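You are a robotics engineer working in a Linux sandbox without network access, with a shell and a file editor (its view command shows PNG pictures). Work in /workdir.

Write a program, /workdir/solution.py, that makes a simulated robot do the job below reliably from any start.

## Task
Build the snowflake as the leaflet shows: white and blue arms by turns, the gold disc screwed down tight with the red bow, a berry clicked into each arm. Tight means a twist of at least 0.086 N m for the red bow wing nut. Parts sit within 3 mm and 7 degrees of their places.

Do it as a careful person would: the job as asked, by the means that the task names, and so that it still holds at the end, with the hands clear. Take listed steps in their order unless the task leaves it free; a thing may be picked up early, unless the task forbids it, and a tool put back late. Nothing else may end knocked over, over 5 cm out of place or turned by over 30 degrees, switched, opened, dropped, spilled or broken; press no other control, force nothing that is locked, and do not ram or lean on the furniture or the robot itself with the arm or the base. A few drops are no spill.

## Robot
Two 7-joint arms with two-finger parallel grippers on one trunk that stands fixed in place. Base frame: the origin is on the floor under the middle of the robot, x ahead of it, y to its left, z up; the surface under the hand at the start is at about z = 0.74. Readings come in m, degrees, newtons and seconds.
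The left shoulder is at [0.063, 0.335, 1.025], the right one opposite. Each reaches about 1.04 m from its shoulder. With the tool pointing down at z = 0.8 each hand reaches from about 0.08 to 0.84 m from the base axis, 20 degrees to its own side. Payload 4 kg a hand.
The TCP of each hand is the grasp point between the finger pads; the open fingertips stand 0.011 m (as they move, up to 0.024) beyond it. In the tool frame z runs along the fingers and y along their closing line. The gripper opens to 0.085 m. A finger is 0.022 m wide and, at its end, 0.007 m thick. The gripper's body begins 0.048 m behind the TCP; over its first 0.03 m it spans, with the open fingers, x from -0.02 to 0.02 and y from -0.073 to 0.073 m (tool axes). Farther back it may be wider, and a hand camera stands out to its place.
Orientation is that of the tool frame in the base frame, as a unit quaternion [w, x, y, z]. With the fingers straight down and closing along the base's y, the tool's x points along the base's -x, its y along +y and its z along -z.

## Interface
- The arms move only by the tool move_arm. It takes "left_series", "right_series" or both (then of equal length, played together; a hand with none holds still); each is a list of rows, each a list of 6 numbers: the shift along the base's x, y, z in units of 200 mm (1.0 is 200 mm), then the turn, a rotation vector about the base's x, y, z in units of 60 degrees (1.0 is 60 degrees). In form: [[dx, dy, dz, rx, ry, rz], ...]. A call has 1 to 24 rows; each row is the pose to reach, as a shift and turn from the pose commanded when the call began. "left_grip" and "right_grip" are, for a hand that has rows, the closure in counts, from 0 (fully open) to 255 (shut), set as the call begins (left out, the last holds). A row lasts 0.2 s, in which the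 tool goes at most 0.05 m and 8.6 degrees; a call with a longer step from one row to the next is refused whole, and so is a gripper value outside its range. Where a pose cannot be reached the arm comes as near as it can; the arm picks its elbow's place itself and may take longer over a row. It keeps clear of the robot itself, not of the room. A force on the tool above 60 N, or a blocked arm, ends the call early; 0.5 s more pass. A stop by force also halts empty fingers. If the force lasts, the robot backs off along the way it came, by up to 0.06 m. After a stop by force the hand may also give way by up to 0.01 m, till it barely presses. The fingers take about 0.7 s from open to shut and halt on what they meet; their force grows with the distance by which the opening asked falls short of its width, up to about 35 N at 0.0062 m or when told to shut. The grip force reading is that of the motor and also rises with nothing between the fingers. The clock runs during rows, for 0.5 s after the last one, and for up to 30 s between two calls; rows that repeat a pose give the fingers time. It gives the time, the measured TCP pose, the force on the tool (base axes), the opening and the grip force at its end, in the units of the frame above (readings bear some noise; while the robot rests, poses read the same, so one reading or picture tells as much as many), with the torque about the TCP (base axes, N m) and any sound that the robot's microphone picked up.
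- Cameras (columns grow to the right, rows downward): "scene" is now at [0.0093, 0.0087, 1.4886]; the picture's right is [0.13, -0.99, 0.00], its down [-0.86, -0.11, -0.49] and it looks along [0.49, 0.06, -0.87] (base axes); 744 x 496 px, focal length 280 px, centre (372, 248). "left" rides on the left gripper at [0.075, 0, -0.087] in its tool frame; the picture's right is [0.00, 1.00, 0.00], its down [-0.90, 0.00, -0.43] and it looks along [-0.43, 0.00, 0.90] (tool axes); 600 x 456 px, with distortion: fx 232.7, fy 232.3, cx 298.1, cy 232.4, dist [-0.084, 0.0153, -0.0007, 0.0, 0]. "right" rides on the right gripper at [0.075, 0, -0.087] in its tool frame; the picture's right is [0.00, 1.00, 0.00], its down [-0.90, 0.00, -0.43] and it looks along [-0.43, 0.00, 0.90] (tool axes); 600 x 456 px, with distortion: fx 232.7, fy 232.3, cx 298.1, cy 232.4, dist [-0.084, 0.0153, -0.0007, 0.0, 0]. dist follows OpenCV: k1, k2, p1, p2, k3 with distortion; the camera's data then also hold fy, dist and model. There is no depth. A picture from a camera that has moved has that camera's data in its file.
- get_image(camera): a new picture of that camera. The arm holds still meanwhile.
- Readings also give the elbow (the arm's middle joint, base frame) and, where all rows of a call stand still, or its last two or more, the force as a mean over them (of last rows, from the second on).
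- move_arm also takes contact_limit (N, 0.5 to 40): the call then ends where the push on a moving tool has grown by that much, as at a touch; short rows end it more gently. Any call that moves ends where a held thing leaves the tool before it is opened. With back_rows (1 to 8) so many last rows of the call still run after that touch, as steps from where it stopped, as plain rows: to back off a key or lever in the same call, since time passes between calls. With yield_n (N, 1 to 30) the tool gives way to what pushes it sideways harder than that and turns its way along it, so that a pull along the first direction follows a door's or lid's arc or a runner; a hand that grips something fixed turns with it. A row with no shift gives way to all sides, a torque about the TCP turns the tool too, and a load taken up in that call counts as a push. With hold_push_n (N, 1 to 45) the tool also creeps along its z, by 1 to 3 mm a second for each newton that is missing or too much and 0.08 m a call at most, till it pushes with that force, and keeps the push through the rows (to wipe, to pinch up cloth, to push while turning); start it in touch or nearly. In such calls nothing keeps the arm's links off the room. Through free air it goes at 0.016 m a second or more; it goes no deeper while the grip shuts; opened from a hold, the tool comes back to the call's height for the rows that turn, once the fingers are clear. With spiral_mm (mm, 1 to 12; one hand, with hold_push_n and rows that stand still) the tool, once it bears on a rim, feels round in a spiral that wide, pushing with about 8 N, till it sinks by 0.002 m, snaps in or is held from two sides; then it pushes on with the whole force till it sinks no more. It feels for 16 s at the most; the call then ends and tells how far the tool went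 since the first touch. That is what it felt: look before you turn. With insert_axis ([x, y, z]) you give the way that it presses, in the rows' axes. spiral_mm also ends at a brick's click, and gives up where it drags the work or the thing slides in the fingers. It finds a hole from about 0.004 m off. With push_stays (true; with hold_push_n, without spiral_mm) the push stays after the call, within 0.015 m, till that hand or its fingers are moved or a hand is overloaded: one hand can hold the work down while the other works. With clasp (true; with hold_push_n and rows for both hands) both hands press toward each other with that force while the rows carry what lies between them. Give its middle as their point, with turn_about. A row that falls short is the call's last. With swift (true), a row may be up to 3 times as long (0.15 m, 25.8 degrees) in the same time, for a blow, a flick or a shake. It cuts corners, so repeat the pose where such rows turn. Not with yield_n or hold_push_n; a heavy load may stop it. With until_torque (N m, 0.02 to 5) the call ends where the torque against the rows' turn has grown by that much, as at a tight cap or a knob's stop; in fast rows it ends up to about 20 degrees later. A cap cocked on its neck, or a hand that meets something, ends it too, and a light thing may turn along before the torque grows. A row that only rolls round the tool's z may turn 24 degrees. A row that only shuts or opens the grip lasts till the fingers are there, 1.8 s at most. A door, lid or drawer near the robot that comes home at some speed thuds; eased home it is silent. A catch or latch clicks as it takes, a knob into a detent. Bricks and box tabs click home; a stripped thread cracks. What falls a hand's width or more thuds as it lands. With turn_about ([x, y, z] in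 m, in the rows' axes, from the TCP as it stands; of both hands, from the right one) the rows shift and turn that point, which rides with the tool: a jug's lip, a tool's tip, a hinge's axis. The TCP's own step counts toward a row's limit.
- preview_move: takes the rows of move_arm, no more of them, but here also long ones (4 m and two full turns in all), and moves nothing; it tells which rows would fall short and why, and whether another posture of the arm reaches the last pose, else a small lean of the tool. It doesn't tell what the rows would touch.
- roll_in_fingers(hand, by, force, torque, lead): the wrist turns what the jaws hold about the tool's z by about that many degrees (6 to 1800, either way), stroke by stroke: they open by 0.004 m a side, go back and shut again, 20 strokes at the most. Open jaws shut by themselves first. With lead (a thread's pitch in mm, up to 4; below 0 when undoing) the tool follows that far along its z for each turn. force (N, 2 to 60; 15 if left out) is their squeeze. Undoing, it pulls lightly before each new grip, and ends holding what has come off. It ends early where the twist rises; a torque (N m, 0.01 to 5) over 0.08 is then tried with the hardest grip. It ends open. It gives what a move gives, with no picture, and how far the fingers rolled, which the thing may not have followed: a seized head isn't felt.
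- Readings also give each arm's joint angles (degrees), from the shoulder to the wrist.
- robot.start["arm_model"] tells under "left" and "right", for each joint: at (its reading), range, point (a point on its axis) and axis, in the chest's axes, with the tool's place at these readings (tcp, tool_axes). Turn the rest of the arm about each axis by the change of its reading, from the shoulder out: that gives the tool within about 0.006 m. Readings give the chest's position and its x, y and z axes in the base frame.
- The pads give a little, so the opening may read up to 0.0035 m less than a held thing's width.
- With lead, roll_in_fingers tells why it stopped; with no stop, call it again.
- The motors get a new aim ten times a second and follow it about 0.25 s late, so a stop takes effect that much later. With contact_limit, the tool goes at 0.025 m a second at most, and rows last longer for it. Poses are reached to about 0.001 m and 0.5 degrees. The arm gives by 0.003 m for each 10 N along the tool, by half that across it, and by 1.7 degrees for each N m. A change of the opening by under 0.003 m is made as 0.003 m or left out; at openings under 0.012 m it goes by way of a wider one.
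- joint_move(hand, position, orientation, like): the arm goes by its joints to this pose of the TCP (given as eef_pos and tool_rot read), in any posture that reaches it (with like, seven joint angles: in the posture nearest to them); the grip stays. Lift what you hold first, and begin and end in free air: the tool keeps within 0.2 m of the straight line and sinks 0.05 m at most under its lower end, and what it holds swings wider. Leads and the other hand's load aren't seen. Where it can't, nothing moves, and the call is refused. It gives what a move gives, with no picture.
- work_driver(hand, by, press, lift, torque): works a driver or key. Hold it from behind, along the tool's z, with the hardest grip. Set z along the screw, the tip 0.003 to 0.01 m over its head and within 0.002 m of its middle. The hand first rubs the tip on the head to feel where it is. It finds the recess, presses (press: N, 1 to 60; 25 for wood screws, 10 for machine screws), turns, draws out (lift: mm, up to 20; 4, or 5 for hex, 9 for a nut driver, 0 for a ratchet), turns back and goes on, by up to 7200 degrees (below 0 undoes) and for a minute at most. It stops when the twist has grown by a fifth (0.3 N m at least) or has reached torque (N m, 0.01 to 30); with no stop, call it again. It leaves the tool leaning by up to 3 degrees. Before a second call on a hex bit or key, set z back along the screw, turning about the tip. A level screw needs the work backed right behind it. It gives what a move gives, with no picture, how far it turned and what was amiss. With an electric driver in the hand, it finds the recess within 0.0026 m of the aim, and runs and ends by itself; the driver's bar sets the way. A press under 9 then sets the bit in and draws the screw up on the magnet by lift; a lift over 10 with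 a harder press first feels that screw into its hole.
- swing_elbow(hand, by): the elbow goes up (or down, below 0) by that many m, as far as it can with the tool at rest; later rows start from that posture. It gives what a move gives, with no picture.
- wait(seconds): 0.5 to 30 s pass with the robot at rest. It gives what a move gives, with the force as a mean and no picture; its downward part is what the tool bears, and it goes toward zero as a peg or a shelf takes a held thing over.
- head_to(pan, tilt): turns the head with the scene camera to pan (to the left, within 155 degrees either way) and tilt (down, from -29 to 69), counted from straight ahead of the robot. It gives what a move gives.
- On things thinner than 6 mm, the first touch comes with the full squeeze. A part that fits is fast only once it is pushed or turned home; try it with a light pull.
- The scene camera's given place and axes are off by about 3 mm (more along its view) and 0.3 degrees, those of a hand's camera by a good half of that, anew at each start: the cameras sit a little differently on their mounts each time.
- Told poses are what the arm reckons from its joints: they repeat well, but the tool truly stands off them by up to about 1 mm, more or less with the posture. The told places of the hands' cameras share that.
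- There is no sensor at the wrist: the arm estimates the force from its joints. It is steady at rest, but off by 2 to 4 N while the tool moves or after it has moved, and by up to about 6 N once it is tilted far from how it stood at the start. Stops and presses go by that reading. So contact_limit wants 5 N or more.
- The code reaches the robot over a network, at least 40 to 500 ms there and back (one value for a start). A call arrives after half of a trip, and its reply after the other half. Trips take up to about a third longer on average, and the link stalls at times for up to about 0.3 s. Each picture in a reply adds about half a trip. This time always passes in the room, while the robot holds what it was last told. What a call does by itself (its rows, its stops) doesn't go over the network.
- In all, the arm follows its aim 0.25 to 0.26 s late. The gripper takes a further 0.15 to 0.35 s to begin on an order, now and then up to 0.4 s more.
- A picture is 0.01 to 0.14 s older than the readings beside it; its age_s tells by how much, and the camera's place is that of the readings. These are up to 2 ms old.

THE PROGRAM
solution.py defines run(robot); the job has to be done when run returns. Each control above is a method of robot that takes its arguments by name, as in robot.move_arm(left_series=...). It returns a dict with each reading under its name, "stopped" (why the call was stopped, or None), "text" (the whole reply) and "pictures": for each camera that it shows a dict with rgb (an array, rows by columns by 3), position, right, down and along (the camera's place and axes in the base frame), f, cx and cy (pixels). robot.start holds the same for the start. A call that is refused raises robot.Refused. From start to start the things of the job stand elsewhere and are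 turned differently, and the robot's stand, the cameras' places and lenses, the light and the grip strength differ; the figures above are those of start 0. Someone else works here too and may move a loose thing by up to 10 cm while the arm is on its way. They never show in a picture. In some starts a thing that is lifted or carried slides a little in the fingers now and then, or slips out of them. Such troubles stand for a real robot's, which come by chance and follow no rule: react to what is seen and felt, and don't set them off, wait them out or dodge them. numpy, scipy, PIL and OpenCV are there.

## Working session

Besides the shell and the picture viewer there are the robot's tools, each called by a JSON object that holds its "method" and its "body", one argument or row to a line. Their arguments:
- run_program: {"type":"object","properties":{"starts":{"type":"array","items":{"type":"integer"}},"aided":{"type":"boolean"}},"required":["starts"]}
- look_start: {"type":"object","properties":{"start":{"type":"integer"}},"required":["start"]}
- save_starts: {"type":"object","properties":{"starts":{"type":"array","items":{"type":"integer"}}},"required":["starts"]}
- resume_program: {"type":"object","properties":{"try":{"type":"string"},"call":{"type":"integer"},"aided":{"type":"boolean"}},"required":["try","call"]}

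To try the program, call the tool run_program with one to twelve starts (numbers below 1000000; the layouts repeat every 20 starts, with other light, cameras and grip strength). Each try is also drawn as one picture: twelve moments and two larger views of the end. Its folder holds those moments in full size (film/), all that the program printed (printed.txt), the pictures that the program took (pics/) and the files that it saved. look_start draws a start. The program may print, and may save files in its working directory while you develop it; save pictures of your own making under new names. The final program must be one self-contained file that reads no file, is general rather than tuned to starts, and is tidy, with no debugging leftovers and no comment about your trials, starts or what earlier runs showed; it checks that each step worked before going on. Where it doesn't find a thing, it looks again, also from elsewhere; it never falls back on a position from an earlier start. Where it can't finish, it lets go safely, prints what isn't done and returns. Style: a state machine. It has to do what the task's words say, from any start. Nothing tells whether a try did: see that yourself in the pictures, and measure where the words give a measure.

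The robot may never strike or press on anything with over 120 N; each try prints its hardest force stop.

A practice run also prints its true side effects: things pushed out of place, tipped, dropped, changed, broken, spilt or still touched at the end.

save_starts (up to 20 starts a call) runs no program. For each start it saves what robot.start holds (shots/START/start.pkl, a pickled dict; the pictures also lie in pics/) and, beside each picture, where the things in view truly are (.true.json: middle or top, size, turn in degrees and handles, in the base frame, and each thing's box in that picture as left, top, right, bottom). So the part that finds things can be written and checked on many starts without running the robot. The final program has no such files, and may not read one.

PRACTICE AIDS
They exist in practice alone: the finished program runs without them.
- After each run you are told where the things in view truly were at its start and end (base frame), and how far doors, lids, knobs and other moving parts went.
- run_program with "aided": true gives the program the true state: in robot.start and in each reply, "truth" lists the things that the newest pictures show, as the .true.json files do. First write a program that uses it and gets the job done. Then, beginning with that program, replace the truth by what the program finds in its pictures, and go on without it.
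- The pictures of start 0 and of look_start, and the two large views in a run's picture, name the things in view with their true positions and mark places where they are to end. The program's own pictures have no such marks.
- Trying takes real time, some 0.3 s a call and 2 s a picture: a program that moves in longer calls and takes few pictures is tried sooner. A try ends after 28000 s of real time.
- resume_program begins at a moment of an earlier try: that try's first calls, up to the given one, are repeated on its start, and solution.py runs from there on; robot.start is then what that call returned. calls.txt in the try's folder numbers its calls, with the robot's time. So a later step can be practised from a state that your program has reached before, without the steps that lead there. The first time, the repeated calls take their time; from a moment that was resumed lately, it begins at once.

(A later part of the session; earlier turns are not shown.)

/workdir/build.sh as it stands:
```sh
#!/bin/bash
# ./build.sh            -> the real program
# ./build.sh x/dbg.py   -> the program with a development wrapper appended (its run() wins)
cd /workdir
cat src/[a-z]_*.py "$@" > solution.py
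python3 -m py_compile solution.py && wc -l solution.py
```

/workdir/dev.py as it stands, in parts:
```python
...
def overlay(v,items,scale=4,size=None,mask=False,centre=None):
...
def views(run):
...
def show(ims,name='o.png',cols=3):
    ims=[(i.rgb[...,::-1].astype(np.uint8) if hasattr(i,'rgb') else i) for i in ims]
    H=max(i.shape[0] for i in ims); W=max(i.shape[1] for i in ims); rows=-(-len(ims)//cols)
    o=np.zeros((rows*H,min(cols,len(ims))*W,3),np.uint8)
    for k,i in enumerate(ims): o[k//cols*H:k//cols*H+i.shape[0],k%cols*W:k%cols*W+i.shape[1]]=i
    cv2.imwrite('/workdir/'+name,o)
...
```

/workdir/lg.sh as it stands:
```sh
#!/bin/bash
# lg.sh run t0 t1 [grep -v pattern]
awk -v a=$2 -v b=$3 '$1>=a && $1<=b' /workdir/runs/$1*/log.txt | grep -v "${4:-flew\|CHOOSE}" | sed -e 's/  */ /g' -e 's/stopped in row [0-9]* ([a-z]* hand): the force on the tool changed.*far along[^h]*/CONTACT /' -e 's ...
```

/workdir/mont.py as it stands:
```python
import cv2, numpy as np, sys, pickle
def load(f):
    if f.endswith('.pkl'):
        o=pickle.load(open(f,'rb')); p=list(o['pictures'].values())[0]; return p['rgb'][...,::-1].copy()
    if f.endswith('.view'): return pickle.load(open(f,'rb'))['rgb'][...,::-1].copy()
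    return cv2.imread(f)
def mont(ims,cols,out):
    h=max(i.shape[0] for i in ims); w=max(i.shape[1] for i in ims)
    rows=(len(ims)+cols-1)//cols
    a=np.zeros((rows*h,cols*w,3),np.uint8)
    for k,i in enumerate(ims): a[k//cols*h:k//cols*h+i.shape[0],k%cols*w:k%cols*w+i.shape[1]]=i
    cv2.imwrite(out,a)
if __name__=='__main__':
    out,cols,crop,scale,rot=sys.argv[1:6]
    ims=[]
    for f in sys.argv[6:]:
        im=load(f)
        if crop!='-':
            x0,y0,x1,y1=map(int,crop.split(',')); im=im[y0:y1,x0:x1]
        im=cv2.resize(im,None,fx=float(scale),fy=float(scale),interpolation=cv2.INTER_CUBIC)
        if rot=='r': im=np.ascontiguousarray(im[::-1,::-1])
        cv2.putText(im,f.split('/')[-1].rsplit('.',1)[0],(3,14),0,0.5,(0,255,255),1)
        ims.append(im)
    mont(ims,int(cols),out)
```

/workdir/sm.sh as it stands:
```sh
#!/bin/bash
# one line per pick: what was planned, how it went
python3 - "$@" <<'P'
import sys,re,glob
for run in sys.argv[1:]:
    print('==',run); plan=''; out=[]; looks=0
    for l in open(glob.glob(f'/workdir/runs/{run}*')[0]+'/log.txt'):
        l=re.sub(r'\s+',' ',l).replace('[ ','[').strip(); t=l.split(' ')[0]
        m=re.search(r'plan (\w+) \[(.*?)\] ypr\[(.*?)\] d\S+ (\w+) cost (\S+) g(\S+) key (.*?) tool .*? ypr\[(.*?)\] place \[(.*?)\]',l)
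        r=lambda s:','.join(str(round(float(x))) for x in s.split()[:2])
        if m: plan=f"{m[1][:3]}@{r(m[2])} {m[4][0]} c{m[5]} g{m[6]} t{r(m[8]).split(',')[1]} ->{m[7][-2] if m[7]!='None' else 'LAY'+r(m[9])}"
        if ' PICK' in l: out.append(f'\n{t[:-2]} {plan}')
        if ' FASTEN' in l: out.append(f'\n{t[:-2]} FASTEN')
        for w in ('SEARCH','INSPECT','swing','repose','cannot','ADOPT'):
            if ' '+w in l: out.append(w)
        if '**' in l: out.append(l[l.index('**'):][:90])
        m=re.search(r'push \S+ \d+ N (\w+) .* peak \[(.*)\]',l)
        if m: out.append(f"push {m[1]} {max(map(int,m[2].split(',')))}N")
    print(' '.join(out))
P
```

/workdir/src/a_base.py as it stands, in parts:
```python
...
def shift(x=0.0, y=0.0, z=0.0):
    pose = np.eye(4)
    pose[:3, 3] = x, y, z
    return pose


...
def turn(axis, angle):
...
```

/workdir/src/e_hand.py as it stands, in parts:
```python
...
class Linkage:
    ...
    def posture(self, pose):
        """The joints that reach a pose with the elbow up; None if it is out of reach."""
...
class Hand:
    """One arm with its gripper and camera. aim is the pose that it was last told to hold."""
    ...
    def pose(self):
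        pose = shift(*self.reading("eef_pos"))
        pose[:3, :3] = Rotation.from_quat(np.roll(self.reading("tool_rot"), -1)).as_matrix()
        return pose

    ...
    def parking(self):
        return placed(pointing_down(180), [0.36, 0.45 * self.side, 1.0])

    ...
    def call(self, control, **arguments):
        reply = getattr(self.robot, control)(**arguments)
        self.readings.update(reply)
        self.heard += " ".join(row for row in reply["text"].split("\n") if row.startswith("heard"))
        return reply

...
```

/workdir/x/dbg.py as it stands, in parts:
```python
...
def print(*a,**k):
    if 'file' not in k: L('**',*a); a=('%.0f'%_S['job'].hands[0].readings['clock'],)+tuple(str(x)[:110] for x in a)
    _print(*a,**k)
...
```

```bash
cd /workdir && cat src/g_plan.py
```

```text
# ---------------------------------------------------------------- choosing hand, grasp and place

@dataclass
class Grasp:
    tool: np.ndarray
    opening: float
    squeezes: tuple         # the openings to ask for, one after the other
    widths: tuple           # the least and the most that the opening reads with the thing held
    cost: float = 0.0
    builds: bool = False    # the thing can be built in with this grasp
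    true: bool = True       # the thing keeps its attitude as the fingers close
    reserve: float = 0.0    # by how much the hand may stay higher, where it has no room


def holding(point, orientation, in_tool):
    """The pose of that orientation which has a point at the place in_tool, given in mm."""
    return placed(orientation, point - orientation[:3, :3] @ in_tool * MM)


def arm_grasps(pose):
    """Lightly across the ends of the long branches; else across the tail or the short branches."""
    for yaw, cost in ((0, 0.0), (180, 1.0)):
        for lean, high in ((0, 6), (0, 9), (0, 12), (0, 15), (-14, 8), (14, 8)):
            tool = holding(apply(pose, [0, 0, (high - 20) * MM]), pose @ pointing_down(yaw, lean), [0, 0, 20])
            for opening in (57, 53):
                extra = abs(lean) / 10 + (high - 6) / 4 + (57 - opening) / 4
                yield Grasp(tool, opening * MM, (48 * MM, 45 * MM), (38 * MM, 49 * MM), cost + extra, True)
    for yaw, (x, width), high in product((0, 180), ((-24, 16), (31, 37)), (10, 16)):
        tool = pose @ shift(x * MM, 0, high * MM) @ pointing_down(yaw)
        yield Grasp(tool, (width + 9) * MM, ((width - 4) * MM,), ((width - 9) * MM, (width + 2) * MM), 3 + high / 10)


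def disc_grasps(pose):
    for yaw in range(0, 360, 20):
        for lean in (0, -12, 12):
            tool = holding(apply(pose, [0, 0, (9 + abs(lean) / 10) * MM]), pose @ pointing_down(yaw, lean), [0, 0, 20])
            yield Grasp(tool, 42 * MM, (26 * MM,), (27 * MM, 33 * MM), abs(lean) / 8, True)


def bow_grasps(pose):
    """By the wings' ends, from above or from a side to turn it over; else across the knot."""
    middle = apply(pose, [0, 0, BOW_HEIGHT / 2])
    by_wings = dict(opening=53 * MM, squeezes=(39 * MM,), widths=(40.3 * MM, 44.5 * MM))
    level = turn("z", heading(pose[:3, 0]))
    level = turn_onto(level[:3, 0], pose[:3, 0]) @ level
    if tilt_of(pose) < 40:
        for yaw in (90, -90):
            for depth in (19.3, 21.3):
                tool = holding(middle, pose @ pointing_down(yaw), [0, 0, depth])
                yield Grasp(tool, cost=(depth - 19.3) / 2, builds=True, **by_wings)
    for yaw, lean in product((90, -90), (-25, 0, 25, 40, 50)):
        tool = holding(middle, level @ pointing_down(yaw, lean), [-0.11 * lean, 0, 19.3])
        yield Grasp(tool, cost=1.0, reserve=7 * MM, **by_wings)
    for yaw, lean, offset in product((0, 180), (0, -15, 15), (0, -6, 6)):
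        tool = holding(middle, (pose if tilt_of(pose) < 40 else level) @ pointing_down(yaw, lean), [offset, 0, 20.5])
        yield Grasp(tool, 23 * MM, (10 * MM,), (11.3 * MM, 17 * MM), 2 + abs(lean) / 10 + abs(offset) / 8)


def berry_grasps(pose):
    """By the ball: along the stem if it stands or lies dipped; else from above, to lay it down anew."""
    ball = pose[:3, 3]
    by_ball = dict(opening=24 * MM, squeezes=(12 * MM,), widths=(13.8 * MM, 18 * MM))
    if tilt_of(pose) < 30:
        for yaw in range(0, 360, 20):
            for lean in (0, -18, 18):
                tool = holding(ball, pointing_down(yaw, lean), [-0.3 * lean, 0, 19.5 + abs(lean) / 25])
                yield Grasp(tool, cost=abs(lean) / 15, builds=True, **by_ball)
        return
    azimuth = heading(-pose[:3, 2])
    if tilt_of(pose) < 90 - RESTING_DIP / 2:
        yield Grasp(holding(ball, pointing_down(azimuth + 180, 55), [-5.8, 0, 20.2]), builds=True, **by_ball)
    for yaw, way in ((azimuth + 180, 1), (azimuth, -1)):
        for offset in (3, 0, -4, -7):
            for lean in (0, -15, 15):
                tool = holding(ball, pointing_down(yaw, lean), [way * offset, 0, 20])
                yield Grasp(tool, cost=(1 - way) / 4 + (3 - offset) / 8 + abs(lean) / 10, reserve=7 * MM, **by_ball)
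    for yaw in range(0, 360, 15):
        orientation = pointing_down(yaw)
        across = np.vstack([apply(pose, piece) - ball for piece in BERRY.pieces]) @ orientation[:3, 1] / MM
        for offset, lean in ((0, 0), (-4, 0), (4, 0), (-7, 0), (7, 0), (3, -20), (-3, 20)):
            tool = holding(ball, orientation @ turn("y", lean), [offset, -(across.max() + across.min()) / 2, 19])
            cost = 3 + abs(offset) / 5 + abs(lean) / 20
            opening = (np.ptp(across) + 8) * MM
            yield Grasp(tool, opening, (12 * MM,), (13.5 * MM, 29 * MM), cost, true=False, reserve=6 * MM)


GRASPS = {"white": arm_grasps, "blue": arm_grasps, "disc": disc_grasps, "bow": bow_grasps, "berry": berry_grasps}


def places_of(bench, kind):
    """The poses in which a kind of part may be built in, each with its key. Only an arm's turn matters."""
    yaws = [0] if kind in SLOTS else range(0, 360, 20)
    return [(home @ turn("z", yaw), key) for key, home in bench.homes(kind).items() for yaw in yaws]


def lies_in(thing, bench, key):
    """Whether a loose thing lies where a part, or the fingers that bring it, have to go."""
    points = np.vstack(thing.pieces)
    if key[0] == "arm":
        x, y, _ = apply(inverse(bench.slot(key[1])), points).T
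        return bool(np.any((x > -50 * MM) & (x < 56 * MM) & (abs(y) < np.where(x < 20 * MM, 46 * MM, 27 * MM))))
    middle = apply(bench.slot(key[1]), [ARM_HOLE, 0, 0]) if key[0] == "berry" else bench.hub[:3, 3]
    near = np.hypot(*(points - middle)[:, :2].T) < (25 if key[0] == "berry" else 42) * MM
    return bool(np.any(near & (points[:, 2] > bench.hub[2, 3] + 3 * MM)))


def attitudes(thing, true):
    """How a thing may be laid down, if its grasp holds it true: (pose at release, pose at rest, cost)."""
    if thing.kind in SLOTS:
        return [(shift(z=ARM_THICK),) * 2 + (0.0,)]
    if thing.kind == "disc":
        return [(np.eye(4),) * 2 + (0.0,)]
    if thing.kind == "bow":
        def rolled(angle):
            height = BOW_HEIGHT / 2 * (1 + 0.4 * abs(np.sin(np.radians(angle * 2))))
            return shift(z=height) @ turn("x", angle) @ shift(z=-BOW_HEIGHT / 2)

        return [(rolled(rest + short), rolled(rest), abs(short) / 10)
                for rest in (0, 90, -90) for short in (0, 15, -15)]
    ball = [0, 0, BALL_RADIUS + 0.5 * MM]
    dip = min(90 - tilt_of(thing.pose), RESTING_DIP)
    options = [(lying(ball, 0, dip), lying(ball, 0, 0), 0.0)]
    return options + [(lying(ball, 0, RESTING_DIP + 2), lying(ball, 0, RESTING_DIP), 0.0)] * true


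@dataclass
class Plan:
    cost: float
    thing: Thing = None
    hand: Hand = None
    grasp: Grasp = None
    place: np.ndarray = None        # the thing's pose at release
    key: tuple = None               # its place in the snowflake; None if it is only laid down


NO_PLAN = Plan(np.inf)


def cheapest(plans):
    return min(plans, key=lambda plan: plan.cost, default=NO_PLAN)


class Planner:
    """Weighs the ways to move one thing, by the arms' postures and the room that the hands have."""
    CLEAR = 0.5 * MM
    DROPS = {"white": 1 * MM, "blue": 1 * MM, "disc": 1 * MM, "bow": 6 * MM, "berry": 4.5 * MM}
    SPOTS_X = np.arange(-0.09, 0.125, 0.035)        # where a thing may be laid down, seen from the hub
    SPOTS_Y = (0.165, 0.2, 0.235, 0.27, 0.305, 0.44, 0.48)

    def __init__(self, bench, hands, thing):
        self.bench, self.hands, self.thing = bench, hands, thing
        self.reliefs = [bench.relief(margin * MM, thing) for margin in (1.5, 3.0, 5.5)]
        self.unrest = thing.troubles + max(0, thing.layings - 2)
        self.chance = np.random.default_rng(self.unrest)
        self.home_strains = {}

    def whim(self):
        """A cost by chance, so that what has not worked is tried in another way."""
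        return self.unrest * self.chance.random()

    def crowding(self, tool, grasp, drop=0.0):
        """The cost of the room that the hand lacks, and by how much it has to stay higher."""
        cloud = apply(tool, hand_cloud(grasp.opening, np.mean(grasp.widths)))
        rooms = np.array([relief.room(cloud) for relief in self.reliefs])
        higher = max(0.0, self.CLEAR - rooms[0])
        if higher > drop:
            return np.inf, 0.0
        return 1.2 * np.sum(rooms + higher < self.CLEAR / 2) + higher / (2 * MM), higher

    def picks(self, builds):
        """The possible picks as plans without a place, the cheapest first."""
        plans = []
        for grasp in GRASPS[self.thing.kind](self.thing.pose):
            if grasp.builds or not builds:
                crowding, higher = self.crowding(grasp.tool, grasp, grasp.reserve)
                grasp.tool = shift(z=higher) @ grasp.tool
                cost = grasp.cost + crowding + (higher / (2 * MM)) ** 3 + 2 * self.whim()
                for hand in self.hands if np.isfinite(cost) else ():
                    way = 3 * np.linalg.norm((grasp.tool - hand.aim)[:3, 3])
                    swing = np.linalg.norm(turn_between(grasp.tool, hand.aim)) / 300
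                    plans.append(Plan(cost + way + swing + hand.strain(grasp.tool), self.thing, hand, grasp))
        return sorted((plan for plan in plans if np.isfinite(plan.cost)), key=lambda plan: plan.cost)

    def placing(self, pick, options):
        """Completes a pick with the best of the options, each a (cost, pose, key)."""
        from_thing = inverse(self.thing.pose) @ pick.grasp.tool
        best = NO_PLAN
        for cost, pose, key in options:
            if pick.cost + cost >= best.cost:
                continue
            cost += pick.cost + pick.hand.strain(pose @ from_thing)
            if cost < best.cost:
                crowding, higher = self.crowding(pose @ from_thing, pick.grasp, self.DROPS[self.thing.kind])
                place = pose if key else shift(z=higher) @ pose
                best = cheapest([best, Plan(cost + crowding, self.thing, pick.hand, pick.grasp, place, key)])
        return best

    def building(self, picks=None):
        """The best way to build the thing in at once."""
        bench, kind = self.bench, self.thing.kind
        taken = {key for key in bench.homes(kind) for thing in bench.loose
                 if thing is not self.thing and lies_in(thing, bench, key)}
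        options = [(0.0, pose, key) for pose, key in places_of(bench, kind) if key not in taken]
        best = NO_PLAN
        for pick in picks or self.picks(builds=True):
            if pick.cost < best.cost:
                best = cheapest([best, self.placing(pick, options)])
        return best

    def laying(self, picks=None):
        """The best way to lay the thing down in the clear, so that it can be built in from there."""
        best, options = NO_PLAN, {}
        for pick in picks or self.picks(builds=False):
            true = pick.grasp.true
            if true not in options:
                options[true] = self.clear_places(true)
            if options[true] and pick.cost + options[true][0][0] < best.cost:
                best = cheapest([best, self.placing(pick, options[true])])
        return best

    def clear_places(self, true):
        """The options for laying the thing down, the cheapest first."""
        bench, kind = self.bench, self.thing.kind
        wide = bench.relief(22 * MM, self.thing)
        options = []
        for x, y, side in product(self.SPOTS_X, self.SPOTS_Y, (1, -1)):
            spot = apply(bench.board, [x, y * side, 0])
            spot[2] = bench.levels(spot, 0.0)[0]
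            for yaw, (release, rest, cost) in product(range(0, 360, 30), attitudes(self.thing, true)):
                there = Thing(kind, flat(*spot, yaw) @ rest)
                points = apply(there.pose, CLOUDS[kind])
                from_hub = np.hypot(*(points - bench.hub[:3, 3]).T[:2]).min()
                if np.all(abs(wide.at(points) - spot[2]) < MM) and from_hub > 0.135:
                    cost += 3 * apart(spot, self.thing.position) + (y > 0.4) + self.onward(there) + self.whim()
                    options.append((cost, flat(*spot, yaw) @ release, None))
        return sorted(options, key=lambda option: option[0])

    def onward(self, thing):
        """Roughly what it would cost to build a thing in from where it lies."""
        best = 12 + 20 * apart(thing.position, self.bench.hub[:3, 3])
        grasps = (grasp for grasp in GRASPS[thing.kind](thing.pose) if grasp.cost <= 1)
        for index, grasp in enumerate(takewhile(lambda grasp: grasp.builds, grasps)):
            for hand in self.hands:
                if (hand, index) not in self.home_strains:
                    from_thing = inverse(thing.pose) @ grasp.tool
                    self.home_strains[hand, index] = min(
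                        hand.strain(pose @ from_thing) for pose, _ in places_of(self.bench, thing.kind))
                cost = grasp.cost + self.home_strains[hand, index]
                if cost < best:
                    cost += hand.strain(grasp.tool)
                    best = min(best, cost + self.crowding(grasp.tool, grasp)[0]) if cost < best else best
        return best


def next_move(bench, hands, kind, things):
    """What to do next to get one of these things of a kind built in."""
    planners = [Planner(bench, hands, thing) for thing in things]
    best = cheapest(planner.building() for planner in planners)
    patience = 3 * best.thing.layings if best.thing else 0
    if best.cost < 7 + patience:
        return best
    in_the_way = min(([thing for thing in bench.loose if lies_in(thing, bench, key) and [thing] != things]
                      for key in bench.homes(kind)), key=len)
    if in_the_way:
        planners = [Planner(bench, hands, thing) for thing in in_the_way]
    for planner in sorted(planners, key=lambda planner: cheapest(planner.picks(builds=False)).cost):
        plan = planner.laying()
        if np.isfinite(plan.cost):
            return plan if plan.cost + 2 + patience < best.cost else best
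    return best
```

```bash
cd /workdir && ls runs/028_start72 | head -20; grep -n "joint_move\|swing" runs/028_start72/calls.txt | cut -c1-200 | tail -30; sed -n 955,1000p runs/028_start72/calls.txt | cut -c1-160; cat x/e_press.py | head -40
```

```text
bench.pkl
calls.txt
film
film.png
log.txt
pics
printed.txt
solution.py
views.pkl
676:676 1121.6 s joint_move
687:687 1129.0 s joint_move
698:698 1136.4 s joint_move
709:709 1143.9 s joint_move
743:743 1202.5 s swing_elbow
934:934 1507.0 s swing_elbow
959:959 1551.4 s swing_elbow
977:977 1582.0 s swing_elbow
980:980 1583.9 s swing_elbow
983:983 1586.0 s swing_elbow
988:988 1594.7 s swing_elbow
1070:1070 1672.5 s swing_elbow
1078:1078 1685.5 s swing_elbow
1097:1097 1708.5 s swing_elbow
1101:1101 1717.2 s swing_elbow
955 1540.2 s get_image
956 1541.6 s preview_move
957 1545.1 s move_arm
958 1545.5 s get_image
959 1551.4 s swing_elbow
960 1551.9 s preview_move
961 1555.2 s move_arm
962 1555.5 s get_image
963 1556.3 s preview_move
964 1559.6 s move_arm
965 1562.1 s move_arm
966 1562.5 s get_image
967 1564.1 s move_arm
968 1564.5 s get_image
969 1566.3 s move_arm
970 1566.8 s get_image
971 1567.5 s preview_move
972 1574.0 s move_arm
973 1575.5 s move_arm
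974 1577.7 s move_arm
975 1578.8 s move_arm
976 1579.2 s get_image
977 1582.0 s swing_elbow
978 1582.3 s preview_move
979 1582.7 s preview_move
980 1583.9 s swing_elbow
981 1584.2 s preview_move
982 1584.7 s preview_move
983 1586.0 s swing_elbow
984 1586.3 s preview_move
985 1590.6 s move_arm
986 1591.4 s preview_move
987 1591.8 s preview_move
988 1594.7 s swing_elbow
989 1595.2 s preview_move
990 1595.5 s preview_move
991 1596.8 s move_arm
992 1597.2 s get_image
993 1599.4 s preview_move
994 1599.8 s preview_move
995 1600.1 s preview_move
996 1600.5 s preview_move
997 1601.4 s preview_move
998 1601.7 s preview_move
999 1602.1 s preview_move
1000 1602.4 s preview_move


np.set_printoptions(precision=1, suppress=True, linewidth=200)
def run(robot):
    r=dict(robot.start); print([k for k in r if 'left' not in k and 'right' not in k])
    r['pictures']={'left':robot.get_image(camera='left')['pictures']['left']}
    h=Hand(robot,'left',r)
    point=np.array([537.4,-28.3,778.1+7.6])*MM
    over=placed(pointing_down(h.easy_yaw(point)),point+UP*(fingertip(0)+5*MM))
    h.move(shift(z=0.01)@over,gap=0.0); h.grip(0.0); h.move(over); h.settle(over); h.rise(-2*MM)
    p0=h.pose; f0=h.reading('force')
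    for i in range(16):
        h.call('move_arm',left_series=[[0,0,-2.5/200,0,0,0]])
        print(i,(h.pose-p0)[:3,3]*1e3,h.reading('force')-f0,h.reading('wrist_torque').round(2).tolist(),turn_between(p0,h.pose),h.heard,h.gap)
        if h.heard or (h.reading('force')-f0)[2]>32: break
```

```bash
cd /workdir && cat > x/e_flip.py <<'E'


np.set_printoptions(precision=1, suppress=True, linewidth=200)
def run(robot):
    r=dict(robot.start)
    r['pictures']={'right':robot.get_image(camera='right')['pictures']['right']}
    h=Hand(robot,'right',r)
    print('joints',np.degrees(h.joints), 'limits',np.degrees(h.linkage.limits).tolist())
    def jm(pose,like=True):
        x, y, z, w = Rotation.from_matrix(pose[:3, :3]).as_quat()
        k=dict(like=np.degrees(h.linkage.posture(pose)).tolist()) if like else {}
        try:
            rep=h.call("joint_move", hand=h.name, position=pose[:3, 3].tolist(), orientation=[w, x, y, z],**k)
            h.aim=h.pose
            print('OK',rep['clock'],np.degrees(h.joints),rep['text'][:300]); return True
        except robot.Refused as e: print('refused',pose[:3,3]*1e3,np.array(k.get('like',[])),e)
    for p in (h.parking, shift(z=.1)@h.parking, shift(.1,0,.1)@h.parking, shift(0,-.1,.1)@h.parking, shift(.1,-.1,.2)@h.parking, h.parking@turn('z',90),h.parking@turn('z',-90)):
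        if jm(p): break
E
./build.sh x/e_flip.py
```

```text
2168 solution.py
```

{"method": "resume_program", "body": {
  "try": "028_start72",
  "call": 991
}}

```text
start 72: the program ran to its end; ended at 1600 s after 8 calls; force stops 0; side effects: flake berry is still touched; picture: runs/029_start72/film.png
truly, at the start (base frame, m): white snowflake arm middle [0.359, 0.268, 0.756], turned -81.0 degrees; blue snowflake arm middle [0.409, 0.135, 0.758], turned -90.0 degrees; white snowflake arm middle [0.409, 0.065, 0.758], turned -90.0 degrees; blue snowflake arm middle [0.358, -0.235, 0.758], turned -103.0 degrees; white snowflake arm middle [0.41, -0.335, 0.758], turned -90.0 degrees; blue snowflake arm middle [0.509, -0.448, 0.758], turned 8.0 degrees; gold cover disc middle [0.53, -0.29, 0.756], turned -90.0 degrees; red berry peg middle [0.333, 0.07, 0.757], turned -132.0 degrees; red berry peg middle [0.585, 0.185, 0.757], turned -51.0 degrees; red berry peg middle [0.528, 0.165, 0.765], turned -90.0 degrees; red berry peg middle [0.48, 0.139, 0.757], turned -158.0 degrees; red berry peg middle [0.566, 0.145, 0.757], turned 136.0 degrees; red berry peg middle [0.528, 0.075, 0.765], turned -90.0 degrees; red bow wing nut middle [0.404, -0.475, 0.747], turned -22.0 degrees; snowflake hub middle [0.428, -0.1, 0.769], turned -90.0 degrees; snowflake work board middle [0.438, -0.1, 0.751], turned -90.0 degrees
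truly, at the end (base frame, m): white snowflake arm middle [0.392, -0.163, 0.758], turned 150.0 degrees; blue snowflake arm middle [0.464, -0.162, 0.758], turned -151.0 degrees; white snowflake arm middle [0.5, -0.1, 0.758], turned -91.0 degrees; blue snowflake arm middle [0.465, -0.038, 0.758], turned -31.0 degrees; white snowflake arm middle [0.393, -0.037, 0.758], turned 30.0 degrees; blue snowflake arm middle [0.356, -0.1, 0.758], turned 90.0 degrees; gold cover disc middle [0.429, -0.1, 0.774], turned -90.0 degrees; red berry peg middle [0.388, -0.03, 0.769], turned -43.0 degrees; red berry peg middle [0.356, -0.45, 0.975], turned -159.0 degrees; red berry peg middle [0.469, -0.03, 0.769], turned -90.0 degrees; red berry peg middle [0.348, -0.1, 0.769], turned -15.0 degrees; red berry peg middle [0.388, -0.17, 0.769], turned -24.0 degrees; red berry peg middle [0.509, -0.1, 0.769], turned -90.0 degrees; red bow wing nut middle [0.428, -0.1, 0.788], turned -4.0 degrees; snowflake hub middle [0.428, -0.1, 0.769], turned -90.0 degrees; snowflake work board middle [0.438, -0.1, 0.751], turned -90.0 degrees
joints [  34.     7.8   63.4  111.3  172.5  -65.5 -147.8] limits [[-175.0, 175.0], [-126.0, 126.0], [-175.0, 175.0], [2.0, 145.0], [-175.0, 175.0], [-117.0, 117.0], [-175.0, 175.0]]
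refused [ 360. -450. 1000.] [-20.9   5.3  -0.  109.9   0.   64.7  20.9] it found no way there; nothing moved
refused [ 360. -450. 1100.] [-20.9   1.5  -0.   95.    0.   83.5  20.9] it found no way there; nothing moved
refused [ 460. -450. 1100.] [-16.   14.4  -0.   79.7   0.   85.9  16. ] it found no way there; nothing moved
refused [ 360. -550. 1100.] [-35.4   8.   -0.   87.9   0.   84.2  35.4] it found no way there; nothing moved
refused [ 460. -550. 1200.] [-28.1  21.8  -0.   50.8   0.  107.4  28.1] it found no way there; nothing moved
refused [ 360. -450. 1000.] [-20.9   5.3  -0.  109.9  -0.   64.7 -69.1] it found no way there; nothing moved
refused [ 360. -450. 1000.] [-20.9   5.3  -0.  109.9   0.   64.7 110.8] it found no way there; nothing moved
```

```bash
cd /workdir && ./lg.sh 028_start72 330 412 "flew\|CHOOSE\|saw"; for r in runs/02[0-8]_*; do grep -H " g[34]\.[0-9] key" $r/log.txt 2>/dev/null | grep "plan \(white\|blue\)" | cut -c1-60 | tail -1; done
```

```text
 333.7 look 52 call 191 left [333.9 -228.1 826.4] ypr[-13.2 -0. -180. ] gap 0.0254
 339.5 look 53 call 194 left [335.7 -228.6 826.5] ypr[-68.2 -0. -179.9] gap 0.0254
 339.5 revised blue [355.7 -234.4 766.2] ypr[-13.2 0.4 -0.1] t0 m 0.98 [0.99 0.91]
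 339.5 plan blue [355.7 -234.4 766.2] ypr[-13.2 0.4 -0.1] d0.16 left cost 4.4 g4.0 key None tool [332.4 -228.9 776.4] ypr[-13.2 0.4 179.9] place [372.8 -264.5 767. ] ypr[0. 0. 0.]
 339.5 PICK call 194 cpu 34
 347.3 sink 28.1 of 28.0 [1.1 -1.9 4.5] None 
 347.3 look 54 call 198 left [331.7 -227.3 775.8] ypr[-13.1 0.4 -179.9] gap 0.0254
 349.4 grip 12.0 -> 13.7 8.0
 351.1 look 55 call 201 left [332. -227.9 825.8] ypr[-13.1 0.3 -179.9] gap 0.0129
 351.1 ** pick: the blue arm is not to be seen in the fingers
 351.1 RECOVER call 201 cpu 34
 353.1 look 56 call 203 left [331.3 -227.4 834.5] ypr[-13.1 0.4 -179.9] gap 0.0129
 353.1 SEARCH call 203 cpu 36
 360.0 look 57 call 206 left [332.2 -227.1 889.5] ypr[-64.3 0.3 179.9] gap 0.085
 360.0 plan blue [353.6 -233.8 767. ] ypr[-13.3 0.1 -0.1] d0.22 left cost 4.6 g4.0 key None tool [330.3 -228.3 777.1] ypr[-13.3 0.1 179.9] place [337.8 -264.4 767. ] ypr[0. 0. 0.]
 360.0 APPROACH call 206 cpu 39
 367.8 look 58 call 209 left [330.2 -226.7 827.2] ypr[-13.5 0.2 179.9] gap 0.025
 373.4 look 59 call 212 left [330.6 -226.6 827. ] ypr[-68.3 0.1 179.9] gap 0.025
 373.4 revised blue [353.4 -233.5 766.3] ypr[-13.3 0.3 -0. ] t0 m 0.99 [1. 0.91]
 373.4 plan blue [353.4 -233.5 766.3] ypr[-13.3 0.3 -0. ] d0.16 left cost 4.4 g4.0 key None tool [330.1 -228. 776.4] ypr[-13.3 0.3 180. ] place [337.8 -264.4 767. ] ypr[0. 0. 0.]
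 373.4 PICK call 212 cpu 42
 382.1 sink 28.5 of 28.0 [1.5 -1.3 3.5] None 
 382.1 look 60 call 216 left [329.6 -225.7 776.1] ypr[-13.4 0.4 -179.9] gap 0.025
 384.0 grip 12.0 -> 13.3 8.8
 386.1 ** pick: the left hand fell short: stopped in row 4 (left hand): the held thing left the tool; the commanded pose is now the measured one
 386.1 RECOVER call 218 cpu 42
 387.2 look 61 call 220 left [329.9 -226.2 834.9] ypr[-13.4 0.2 179.9] gap 0.0117
 387.2 plan blue [350.3 -231.9 767.2] ypr[-13.3 0.2 0. ] d0.16 left cost 4.3 g4.0 key None tool [327. -226.4 777.3] ypr[-13.3 0.2 -180. ] place [337.8 -264.4 767. ] ypr[0. 0. 0.]
 387.2 APPROACH call 220 cpu 45
 393.2 look 62 call 223 left [326.3 -224.5 827.1] ypr[-13.4 0.2 179.9] gap 0.0246
 398.7 look 63 call 226 left [327.8 -224.7 826.8] ypr[-68.1 0.3 179.9] gap 0.0246
 398.7 revised blue [349.6 -231.9 766.2] ypr[-13.3 0.3 -0. ] t0 m 0.99 [0.99 0.97]
 398.7 plan blue [349.6 -231.9 766.2] ypr[-13.3 0.3 -0. ] d0.16 left cost 4.4 g4.0 key None tool [326.3 -226.4 776.3] ypr[-13.3 0.3 180. ] place [337.8 -264.4 767. ] ypr[0. 0. 0.]
 398.7 PICK call 226 cpu 47
 406.8 sink 28.5 of 28.0 [-0.3 -1.4 3.6] None 
 406.8 look 64 call 230 left [326.5 -224.4 776.5] ypr[-13.6 0.3 179.7] gap 0.0246
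 408.8 grip 12.0 -> 12.9 8.1
 410.3 ** pick: the left hand fell short: stopped in row 4 (left hand): the held thing left the tool; the commanded pose is now the measured one
 410.3 RECOVER call 232 cpu 48
 411.6 look 65 call 234 left [326.1 -225.2 834.6] ypr[-13.1 0.3 179.7] gap 0.0117
 411.6 plan blue [349.3 -231.5 767.1] ypr[-13.3 -0.2 -0.1] d0.16 left cost 4.3 g4.0 key None tool [325.9 -226. 777. ] ypr[-13.3 -0.2 179.9] place [337.8 -264.4 767. ] ypr[0. 0. 0.]
 411.6 APPROACH call 234 cpu 50
runs/022_start33/log.txt: 158.5   plan white [461.5 387.1 75
runs/025_start65/log.txt: 171.3   plan white [274.9 382.5 76
runs/028_start72/log.txt: 459.7   plan blue [ 346.3 -229.9  
runs/028_start73/log.txt: 157.1   plan white [459.9 386.4 75
runs/028_start75/log.txt: 237.9   plan white [ 457.4 -334.5 
runs/028_start83/log.txt: 185.4   plan white [ 296.1 -271.4 
```

```bash
cd /workdir && ./sm.sh 028_start73 028_start75 028_start83 028_start78 025_start65 | cut -c1-170 | grep -v "^[0-9]* ber@.*push\|FASTEN"
```

```text
== 028_start73

82 whi@407,165 r c1.5 g0.0 t0 ->2 
124 whi@408,-234 l c0.3 g0.0 t0 ->4 
157 whi@460,386 l c3.7 g3.2 t0 ->0 
185 blu@330,-152 l c0.3 g0.0 t0 ->1 
219 blu@371,-374 r c1.2 g0.8 t9 ->3 
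251 blu@408,235 r c0.3 g0.0 t0 ->5 
277 dis@530,-190 r c0.2 g0.0 t0 ->0 
304 bow@507,-319 r c0.3 g0.0 t0 ->0 
533 ber@626,275 l c0.8 g0.0 t0 ->LAY479,200 swing 
627 ber@614,348 l c2.1 g0.0 t0 ->LAY479,200 ** pick: the left hand fell short: stopped in row 4 (left hand): the held thing left the t 
649 ber@565,297 l c19.1 g3.0 t0 ->LAY444,165 swing 
764 ber@504,243 l c21.0 g4.4 t0 ->LAY479,200 
799 ber@445,164 l c0.8 g0.0 t0 ->LAY479,270 swing 
871 ber@477,203 l c1.2 g0.5 t0 ->LAY479,270 swing swing 
951 ber@562,246 l c19.1 g3.0 t0 ->LAY444,165 
995 ber@443,170 l c0.4 g0.0 t0 ->LAY478,165 
1071 ber@560,-49 r c0.7 g0.0 t0 ->LAY548,-165 swing 
== 028_start75
swing swing 
103 whi@457,66 r c2.5 g1.0 t0 ->2 swing 
153 whi@426,262 l c1.5 g0.8 t-11 ->0 
195 blu@442,-236 l c1.3 g0.0 t0 ->LAY387,-264 
237 whi@457,-334 r c3.9 g3.2 t0 ->4 swing 
285 blu@457,136 r c0.3 g0.0 t0 ->3 swing 
328 blu@386,-265 r c1.6 g0.0 t0 ->5 
367 blu@457,-404 r c2.4 g2.0 t0 ->1 swing 
405 dis@567,-289 r c0.2 g0.0 t1 ->0 
440 bow@545,-412 r c0.3 g0.0 t0 ->0 swing 
838 ber@510,243 l c1.0 g0.5 t0 ->LAY527,206 swing 
938 ber@543,99 l c17.5 g0.0 t0 ->LAY492,101 ** pick: the fingers did not close on the berry 
967 ber@543,99 l c19.5 g3.0 t0 ->LAY492,66 
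1007 ber@495,67 l c1.3 g0.0 t0 ->LAY527,66 
1117 ber@600,161 l c20.5 g4.4 t0 ->LAY492,66 
1151 ber@491,68 l c0.3 g0.0 t0 ->LAY492,66 cannot swing cannot cannot swing cannot 
1261 ber@648,210 l c20.7 g4.4 t0 ->LAY492,66 
1299 ber@492,66 l c0.3 g0.0 t0 ->LAY492,66 swing cannot cannot cannot cannot cannot cannot repose 
== 028_start83

81 whi@409,293 l c1.4 g0.0 t0 ->0 
108 whi@356,114 l c3.5 g2.2 t0 ->2 
139 blu@310,-182 l c0.4 g0.0 t0 ->LAY323,-216 ** approach: there is no way to take the white arm 
194 whi@296,-271 r c5.9 g2.9 t14 ->LAY392,114 
229 whi@390,113 l c0.7 g0.0 t1 ->4 swing 
268 blu@323,-216 l c0.3 g0.0 t0 ->1 
304 blu@357,185 r c0.4 g0.0 t0 ->5 
331 blu@331,-371 r c4.6 g0.0 t0 ->3 
361 dis@460,-249 r c0.2 g0.0 t0 ->0 
392 bow@442,-422 r c1.3 g1.0 t19 ->0 
686 ber@531,176 l c2.0 g0.0 t0 ->LAY427,254 swing 
788 ber@292,246 r c0.6 g0.0 t0 ->LAY322,184 swing 
877 ber@558,252 l c19.3 g3.0 t0 ->LAY427,114 
962 ber@507,194 l c19.0 g3.0 t0 ->LAY427,114 
987 ber@434,118 l c1.1 g0.0 t0 ->LAY427,150 
== 028_start78

93 whi@487,319 l c1.3 g1.0 t8 ->0 
132 whi@458,-286 r c1.6 g1.0 t0 ->2 
167 whi@458,115 r c2.5 g1.0 t0 ->4 
202 blu@446,-207 r c1.4 g1.0 t0 ->1 ** pick: the fingers did not close on the blue arm 
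226 blu@447,-207 r c2.2 g1.0 t0 ->1 
262 blu@458,185 r c0.3 g0.0 t0 ->3 
299 blu@400,-384 r c1.5 g0.0 t0 ->5 
334 dis@580,-240 r c0.2 g0.0 t0 ->0 
372 bow@593,-422 r c3.4 g2.8 t13 ->LAY527,-356 
412 bow@527,-358 r c0.3 g0.0 t0 ->0 
833 ber@617,176 l c17.4 g0.0 t0 ->LAY529,219 swing 
947 ber@526,163 l c0.5 g0.0 t0 ->LAY494,184 
1063 ber@662,207 l c3.4 g1.8 t0 ->LAY529,219 
== 025_start65

84 whi@358,215 r c2.4 g1.0 t0 ->0 
109 whi@357,-186 r c2.5 g0.0 t0 ->2 cannot 
150 blu@309,-69 l c0.3 g0.0 t0 ->LAY324,-115 
185 whi@276,385 l c3.4 g2.9 t14 ->4 
217 blu@284,-168 l c0.2 g0.0 t0 ->1 
243 blu@359,285 l c3.1 g2.9 t14 ->5 
272 blu@280,-307 r c5.8 g1.9 t14 ->3 
297 dis@480,-140 r c0.2 g0.0 t0 ->0 
347 bow@389,-318 r c3.1 g1.0 t15 ->0 ** pick: the fingers did not close on the red bow ** approach: there is no way to take the red bow ** choose: there is no way to take
396 bow@389,-317 r c9.8 g1.0 t0 ->LAY394,-255 
427 bow@398,-253 r c1.7 g0.0 t0 ->0 
759 ber@529,310 l c1.4 g0.0 t0 ->LAY464,-115 
835 ber@512,258 l c19.3 g3.0 t0 ->LAY428,215 
920 ber@358,428 l c21.5 g3.0 t0 ->LAY428,215 SEARCH SEARCH 
987 ber@437,212 r c0.9 g0.4 t0 ->LAY324,215 ** pick: the berry is not between the fingers 
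1001 ber@437,210 r c3.3 g0.4 t0 ->LAY358,215 ** pick: the berry is not between the fingers SEARCH 
1033 ber@432,212 l c2.7 g0.0 t-55 ->5 ** pick: the berry is not between the fingers SEARCH SEARCH 
1088 ber@438,214 r c0.5 g0.0 t0 ->LAY324,215 ** pick: the berry is not between the fingers 
1101 ber@437,215 r c1.6 g0.0 t0 ->LAY358,215 ** pick: the berry is not between the fingers SEARCH 
1145 ber@428,218 l c1.6 g0.0 t0 ->LAY464,-115 ** pick: the berry is not between the fingers SEARCH SEARCH SEARCH swing SEARCH SEARCH 
1233 ber@437,214 r c0.5 g0.0 t0 ->LAY324,215 ** pick: the berry is not between the fingers 
1247 ber@436,213 r c1.7 g0.9 t0 ->LAY358,250 ** pick: the berry is not between the fingers 
1291 ber@428,213 r c1.0 g0.5 t0 ->LAY324,215 ** pick: the berry is not between the fingers SEARCH SEARCH SEARCH SEARCH SEARCH SEARCH 
1388 ber@427,217 l c1.6 g0.0 t0 ->LAY464,-115 ** pick: the berry is not between the fingers SEARCH SEARCH 
1436 ber@428,215 r c1.0 g0.5 t0 ->LAY324,215 ** pick: the berry is not between the fingers 
1462 ber@436,213 r c1.0 g0.5 t0 ->LAY324,215 ** pick: the berry is not between the fingers 
1478 ber@437,211 r c2.1 g0.4 t0 ->LAY358,215 ** pick: the berry is not between the fingers 
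1503 ber@427,216 r c0.5 g0.0 t0 ->LAY324,215 ** pick: the berry is not between the fingers 
1517 ber@427,214 r c1.5 g0.0 t0 ->LAY358,215 ** pick: the berry is not between the fingers SEARCH SEARCH SEARCH SEARCH SEARCH SEARCH SEARCH SEARCH SEARCH SEARCH 
1682 ber@430,213 l c2.8 g0.0 t-55 ->5 ** pick: the berry is not between the fingers 
1694 ber@430,213 l c3.7 g0.0 t-55 ->5 ** pick: the berry is not between the fingers SEARCH SEARCH SEARCH SEARCH SEARCH SEARCH 
1805 ber@427,215 l c1.6 g0.0 t0 ->LAY464,-115 ** pick: the berry is not between the fingers 
1819 ber@427,215 l c2.6 g0.0 t0 ->LAY359,-115 ** pick: the berry is not between the fingers SEARCH SEARCH 
1852 ber@427,217 l c1.7 g0.0 t0 ->LAY464,-115 ** pick: the berry is not between the fingers SEARCH SEARCH SEARCH SEARCH SEARCH SEARCH SEARCH SEARCH SEARCH SEARCH SEARCH 
2010 ber@427,214 l c1.6 g0.0 t0 ->LAY464,-115 ** pick: the berry is not between the fingers 
2041 ber@427,216 l c2.6 g0.0 t0 ->LAY359,-115 ** pick: the berry is not between the fingers 
2055 ber@423,215 l c4.6 g0.9 t0 ->LAY464,-150 ** pick: the berry is not between the fingers SEARCH SEARCH SEARCH swing 
2135 ber@427,214 l c1.6 g0.0 t0 ->LAY464,-115 ** pick: the berry is not between the fingers 
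2149 ber@427,214 l c2.6 g0.0 t0 ->LAY359,-115 ** pick: the berry is not between the fingers 
2163 ber@427,214 l c4.5 g0.9 t0 ->LAY464,-150 ** pick: the berry is not between the fingers SEARCH SEARCH SEARCH SEARCH SEARCH SEARCH 
2238 ber@427,217 l c1.6 g0.0 t0 ->LAY464,-115 ** pick: the berry is not between the fingers SEARCH SEARCH 
2272 ber@428,218 l c1.6 g0.0 t0 ->LAY464,-115 ** pick: the berry is not between the fingers SEARCH SEARCH 
2326 ber@431,213 l c2.6 g0.0 t-55 ->5 ** pick: the berry is not between the fingers SEARCH 
2356 ber@427,215 l c1.6 g0.0 t0 ->LAY464,-115 ** pick: the berry is not between the fingers SEARCH SEARCH SEARCH SEARCH SEARCH SEARCH SEARCH SEARCH SEARCH SEARCH 
2480 ber@426,214 l c4.7 g0.0 t0 ->LAY428,285 ** pick: the berry is not between the fingers SEARCH SEARCH SEARCH 
2558 ber@430,213 l c2.3 g0.0 t0 ->LAY464,-115 ** pick: the berry is not between the fingers SEARCH swing SEARCH SEARCH SEARCH SEARCH SEARCH SEARCH SEARCH SEARCH 
2682 ber@430,217 r c1.1 g0.0 t-55 ->5 ** pick: the berry is not between the fingers ** Not done: 1 x berry not built in.
```

```bash
cd /workdir && cat > x/t23.py <<'E'
from dev import *
V=views('028_start72')
ims=[]
for i in (52,54,55,56,60,61):
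    v=V[i]; ims.append(overlay(v,[],scale=2,size=260,centre=[300,250]))
show(ims,cols=3)
E
./py x/t23.py
```

```text
(no output)
```

View /workdir/o.png

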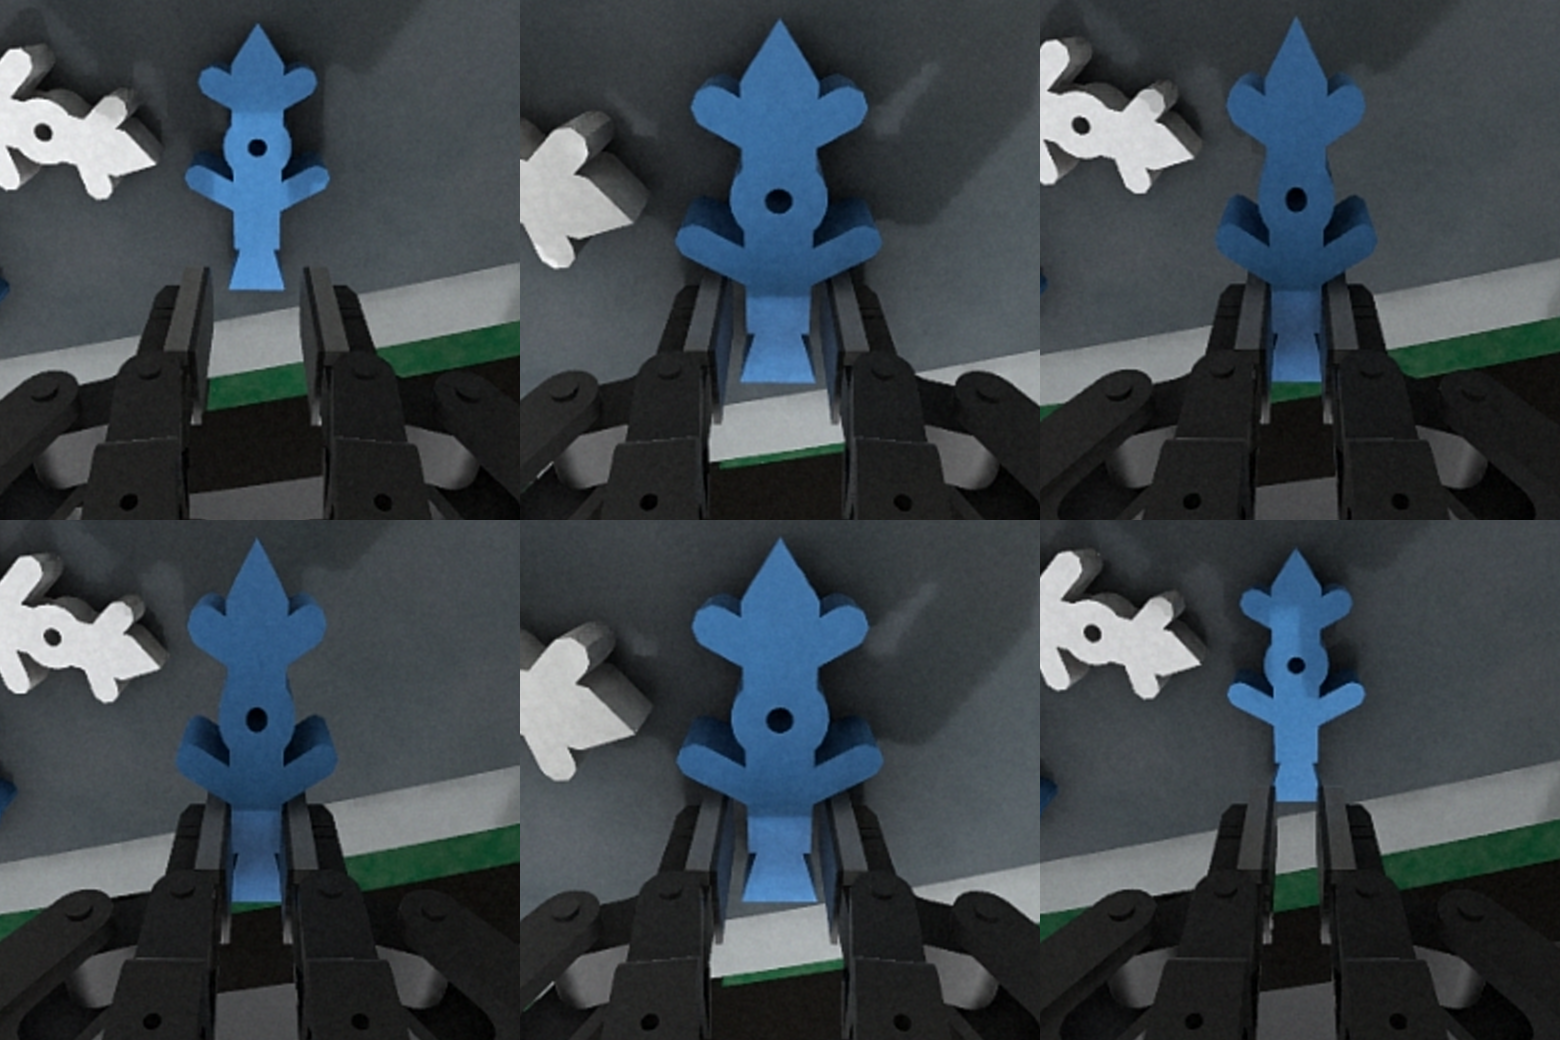

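```bash
cd /workdir && python3 - <<'P'
import glob,re
for d in sorted(glob.glob('/workdir/runs/02[458]_*')):
    rows=[]
    for l in open(d+'/log.txt'):
        if 'flew' in l:
            q=[float(x) for x in l[l.rindex('[')+1:l.rindex(']')].split()]
            rows.append((l.split()[0],l.split()[2][0],q))
    n=0; out=[]
    for t,h,q in rows:
        if q[5]<0: out.append(f"{t[:-2]}{h}:{q[4]:.0f},{q[5]:.0f}")
    print(d[-11:],len(rows),' '.join(out)[:400])
P
```

```text
024_start40 101 
024_start51 161 1169l:151,-56
025_start61 112 
025_start62 97 
025_start63 85 
025_start64 86 
025_start65 371 
025_start66 100 
025_start67 98 
025_start68 111 
025_start69 89 
028_start70 112 
028_start72 174 1545r:-3,-9 1555r:68,-36 1559r:67,-44 1583r:106,-113 1590r:141,-86 1594r:172,-66 1596r:172,-66 1596r:172,-66 1603r:172,-66 1603r:172,-66 1612r:172,-66 1612r:172,-66 1621r:172,-66 1621r:172,-66 1642r:113,-96 1652r:113,-102 1657r:109,-105 1662r:113,-101 1672r:129,-93 1681r:150,-77 1685r:171,-66 1693r:105,-109 1712r:113,-86 1720r:164,-40 1735r:150,-53 1742r:163,-68
028_start73 125 
028_start74 97 
028_start75 122 1192r:-102,-21 1196r:-89,-38 1198r:-85,-46 1201r:-83,-42 1223r:137,-50 1251r:132,-99 1335r:171,-66
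028_start76 118 
028_start77 104 
028_start78 102 
028_start79 126 
028_start81 134 
028_start83 120 
028_start85 126 851l:108,-8 858l:92,-53
```

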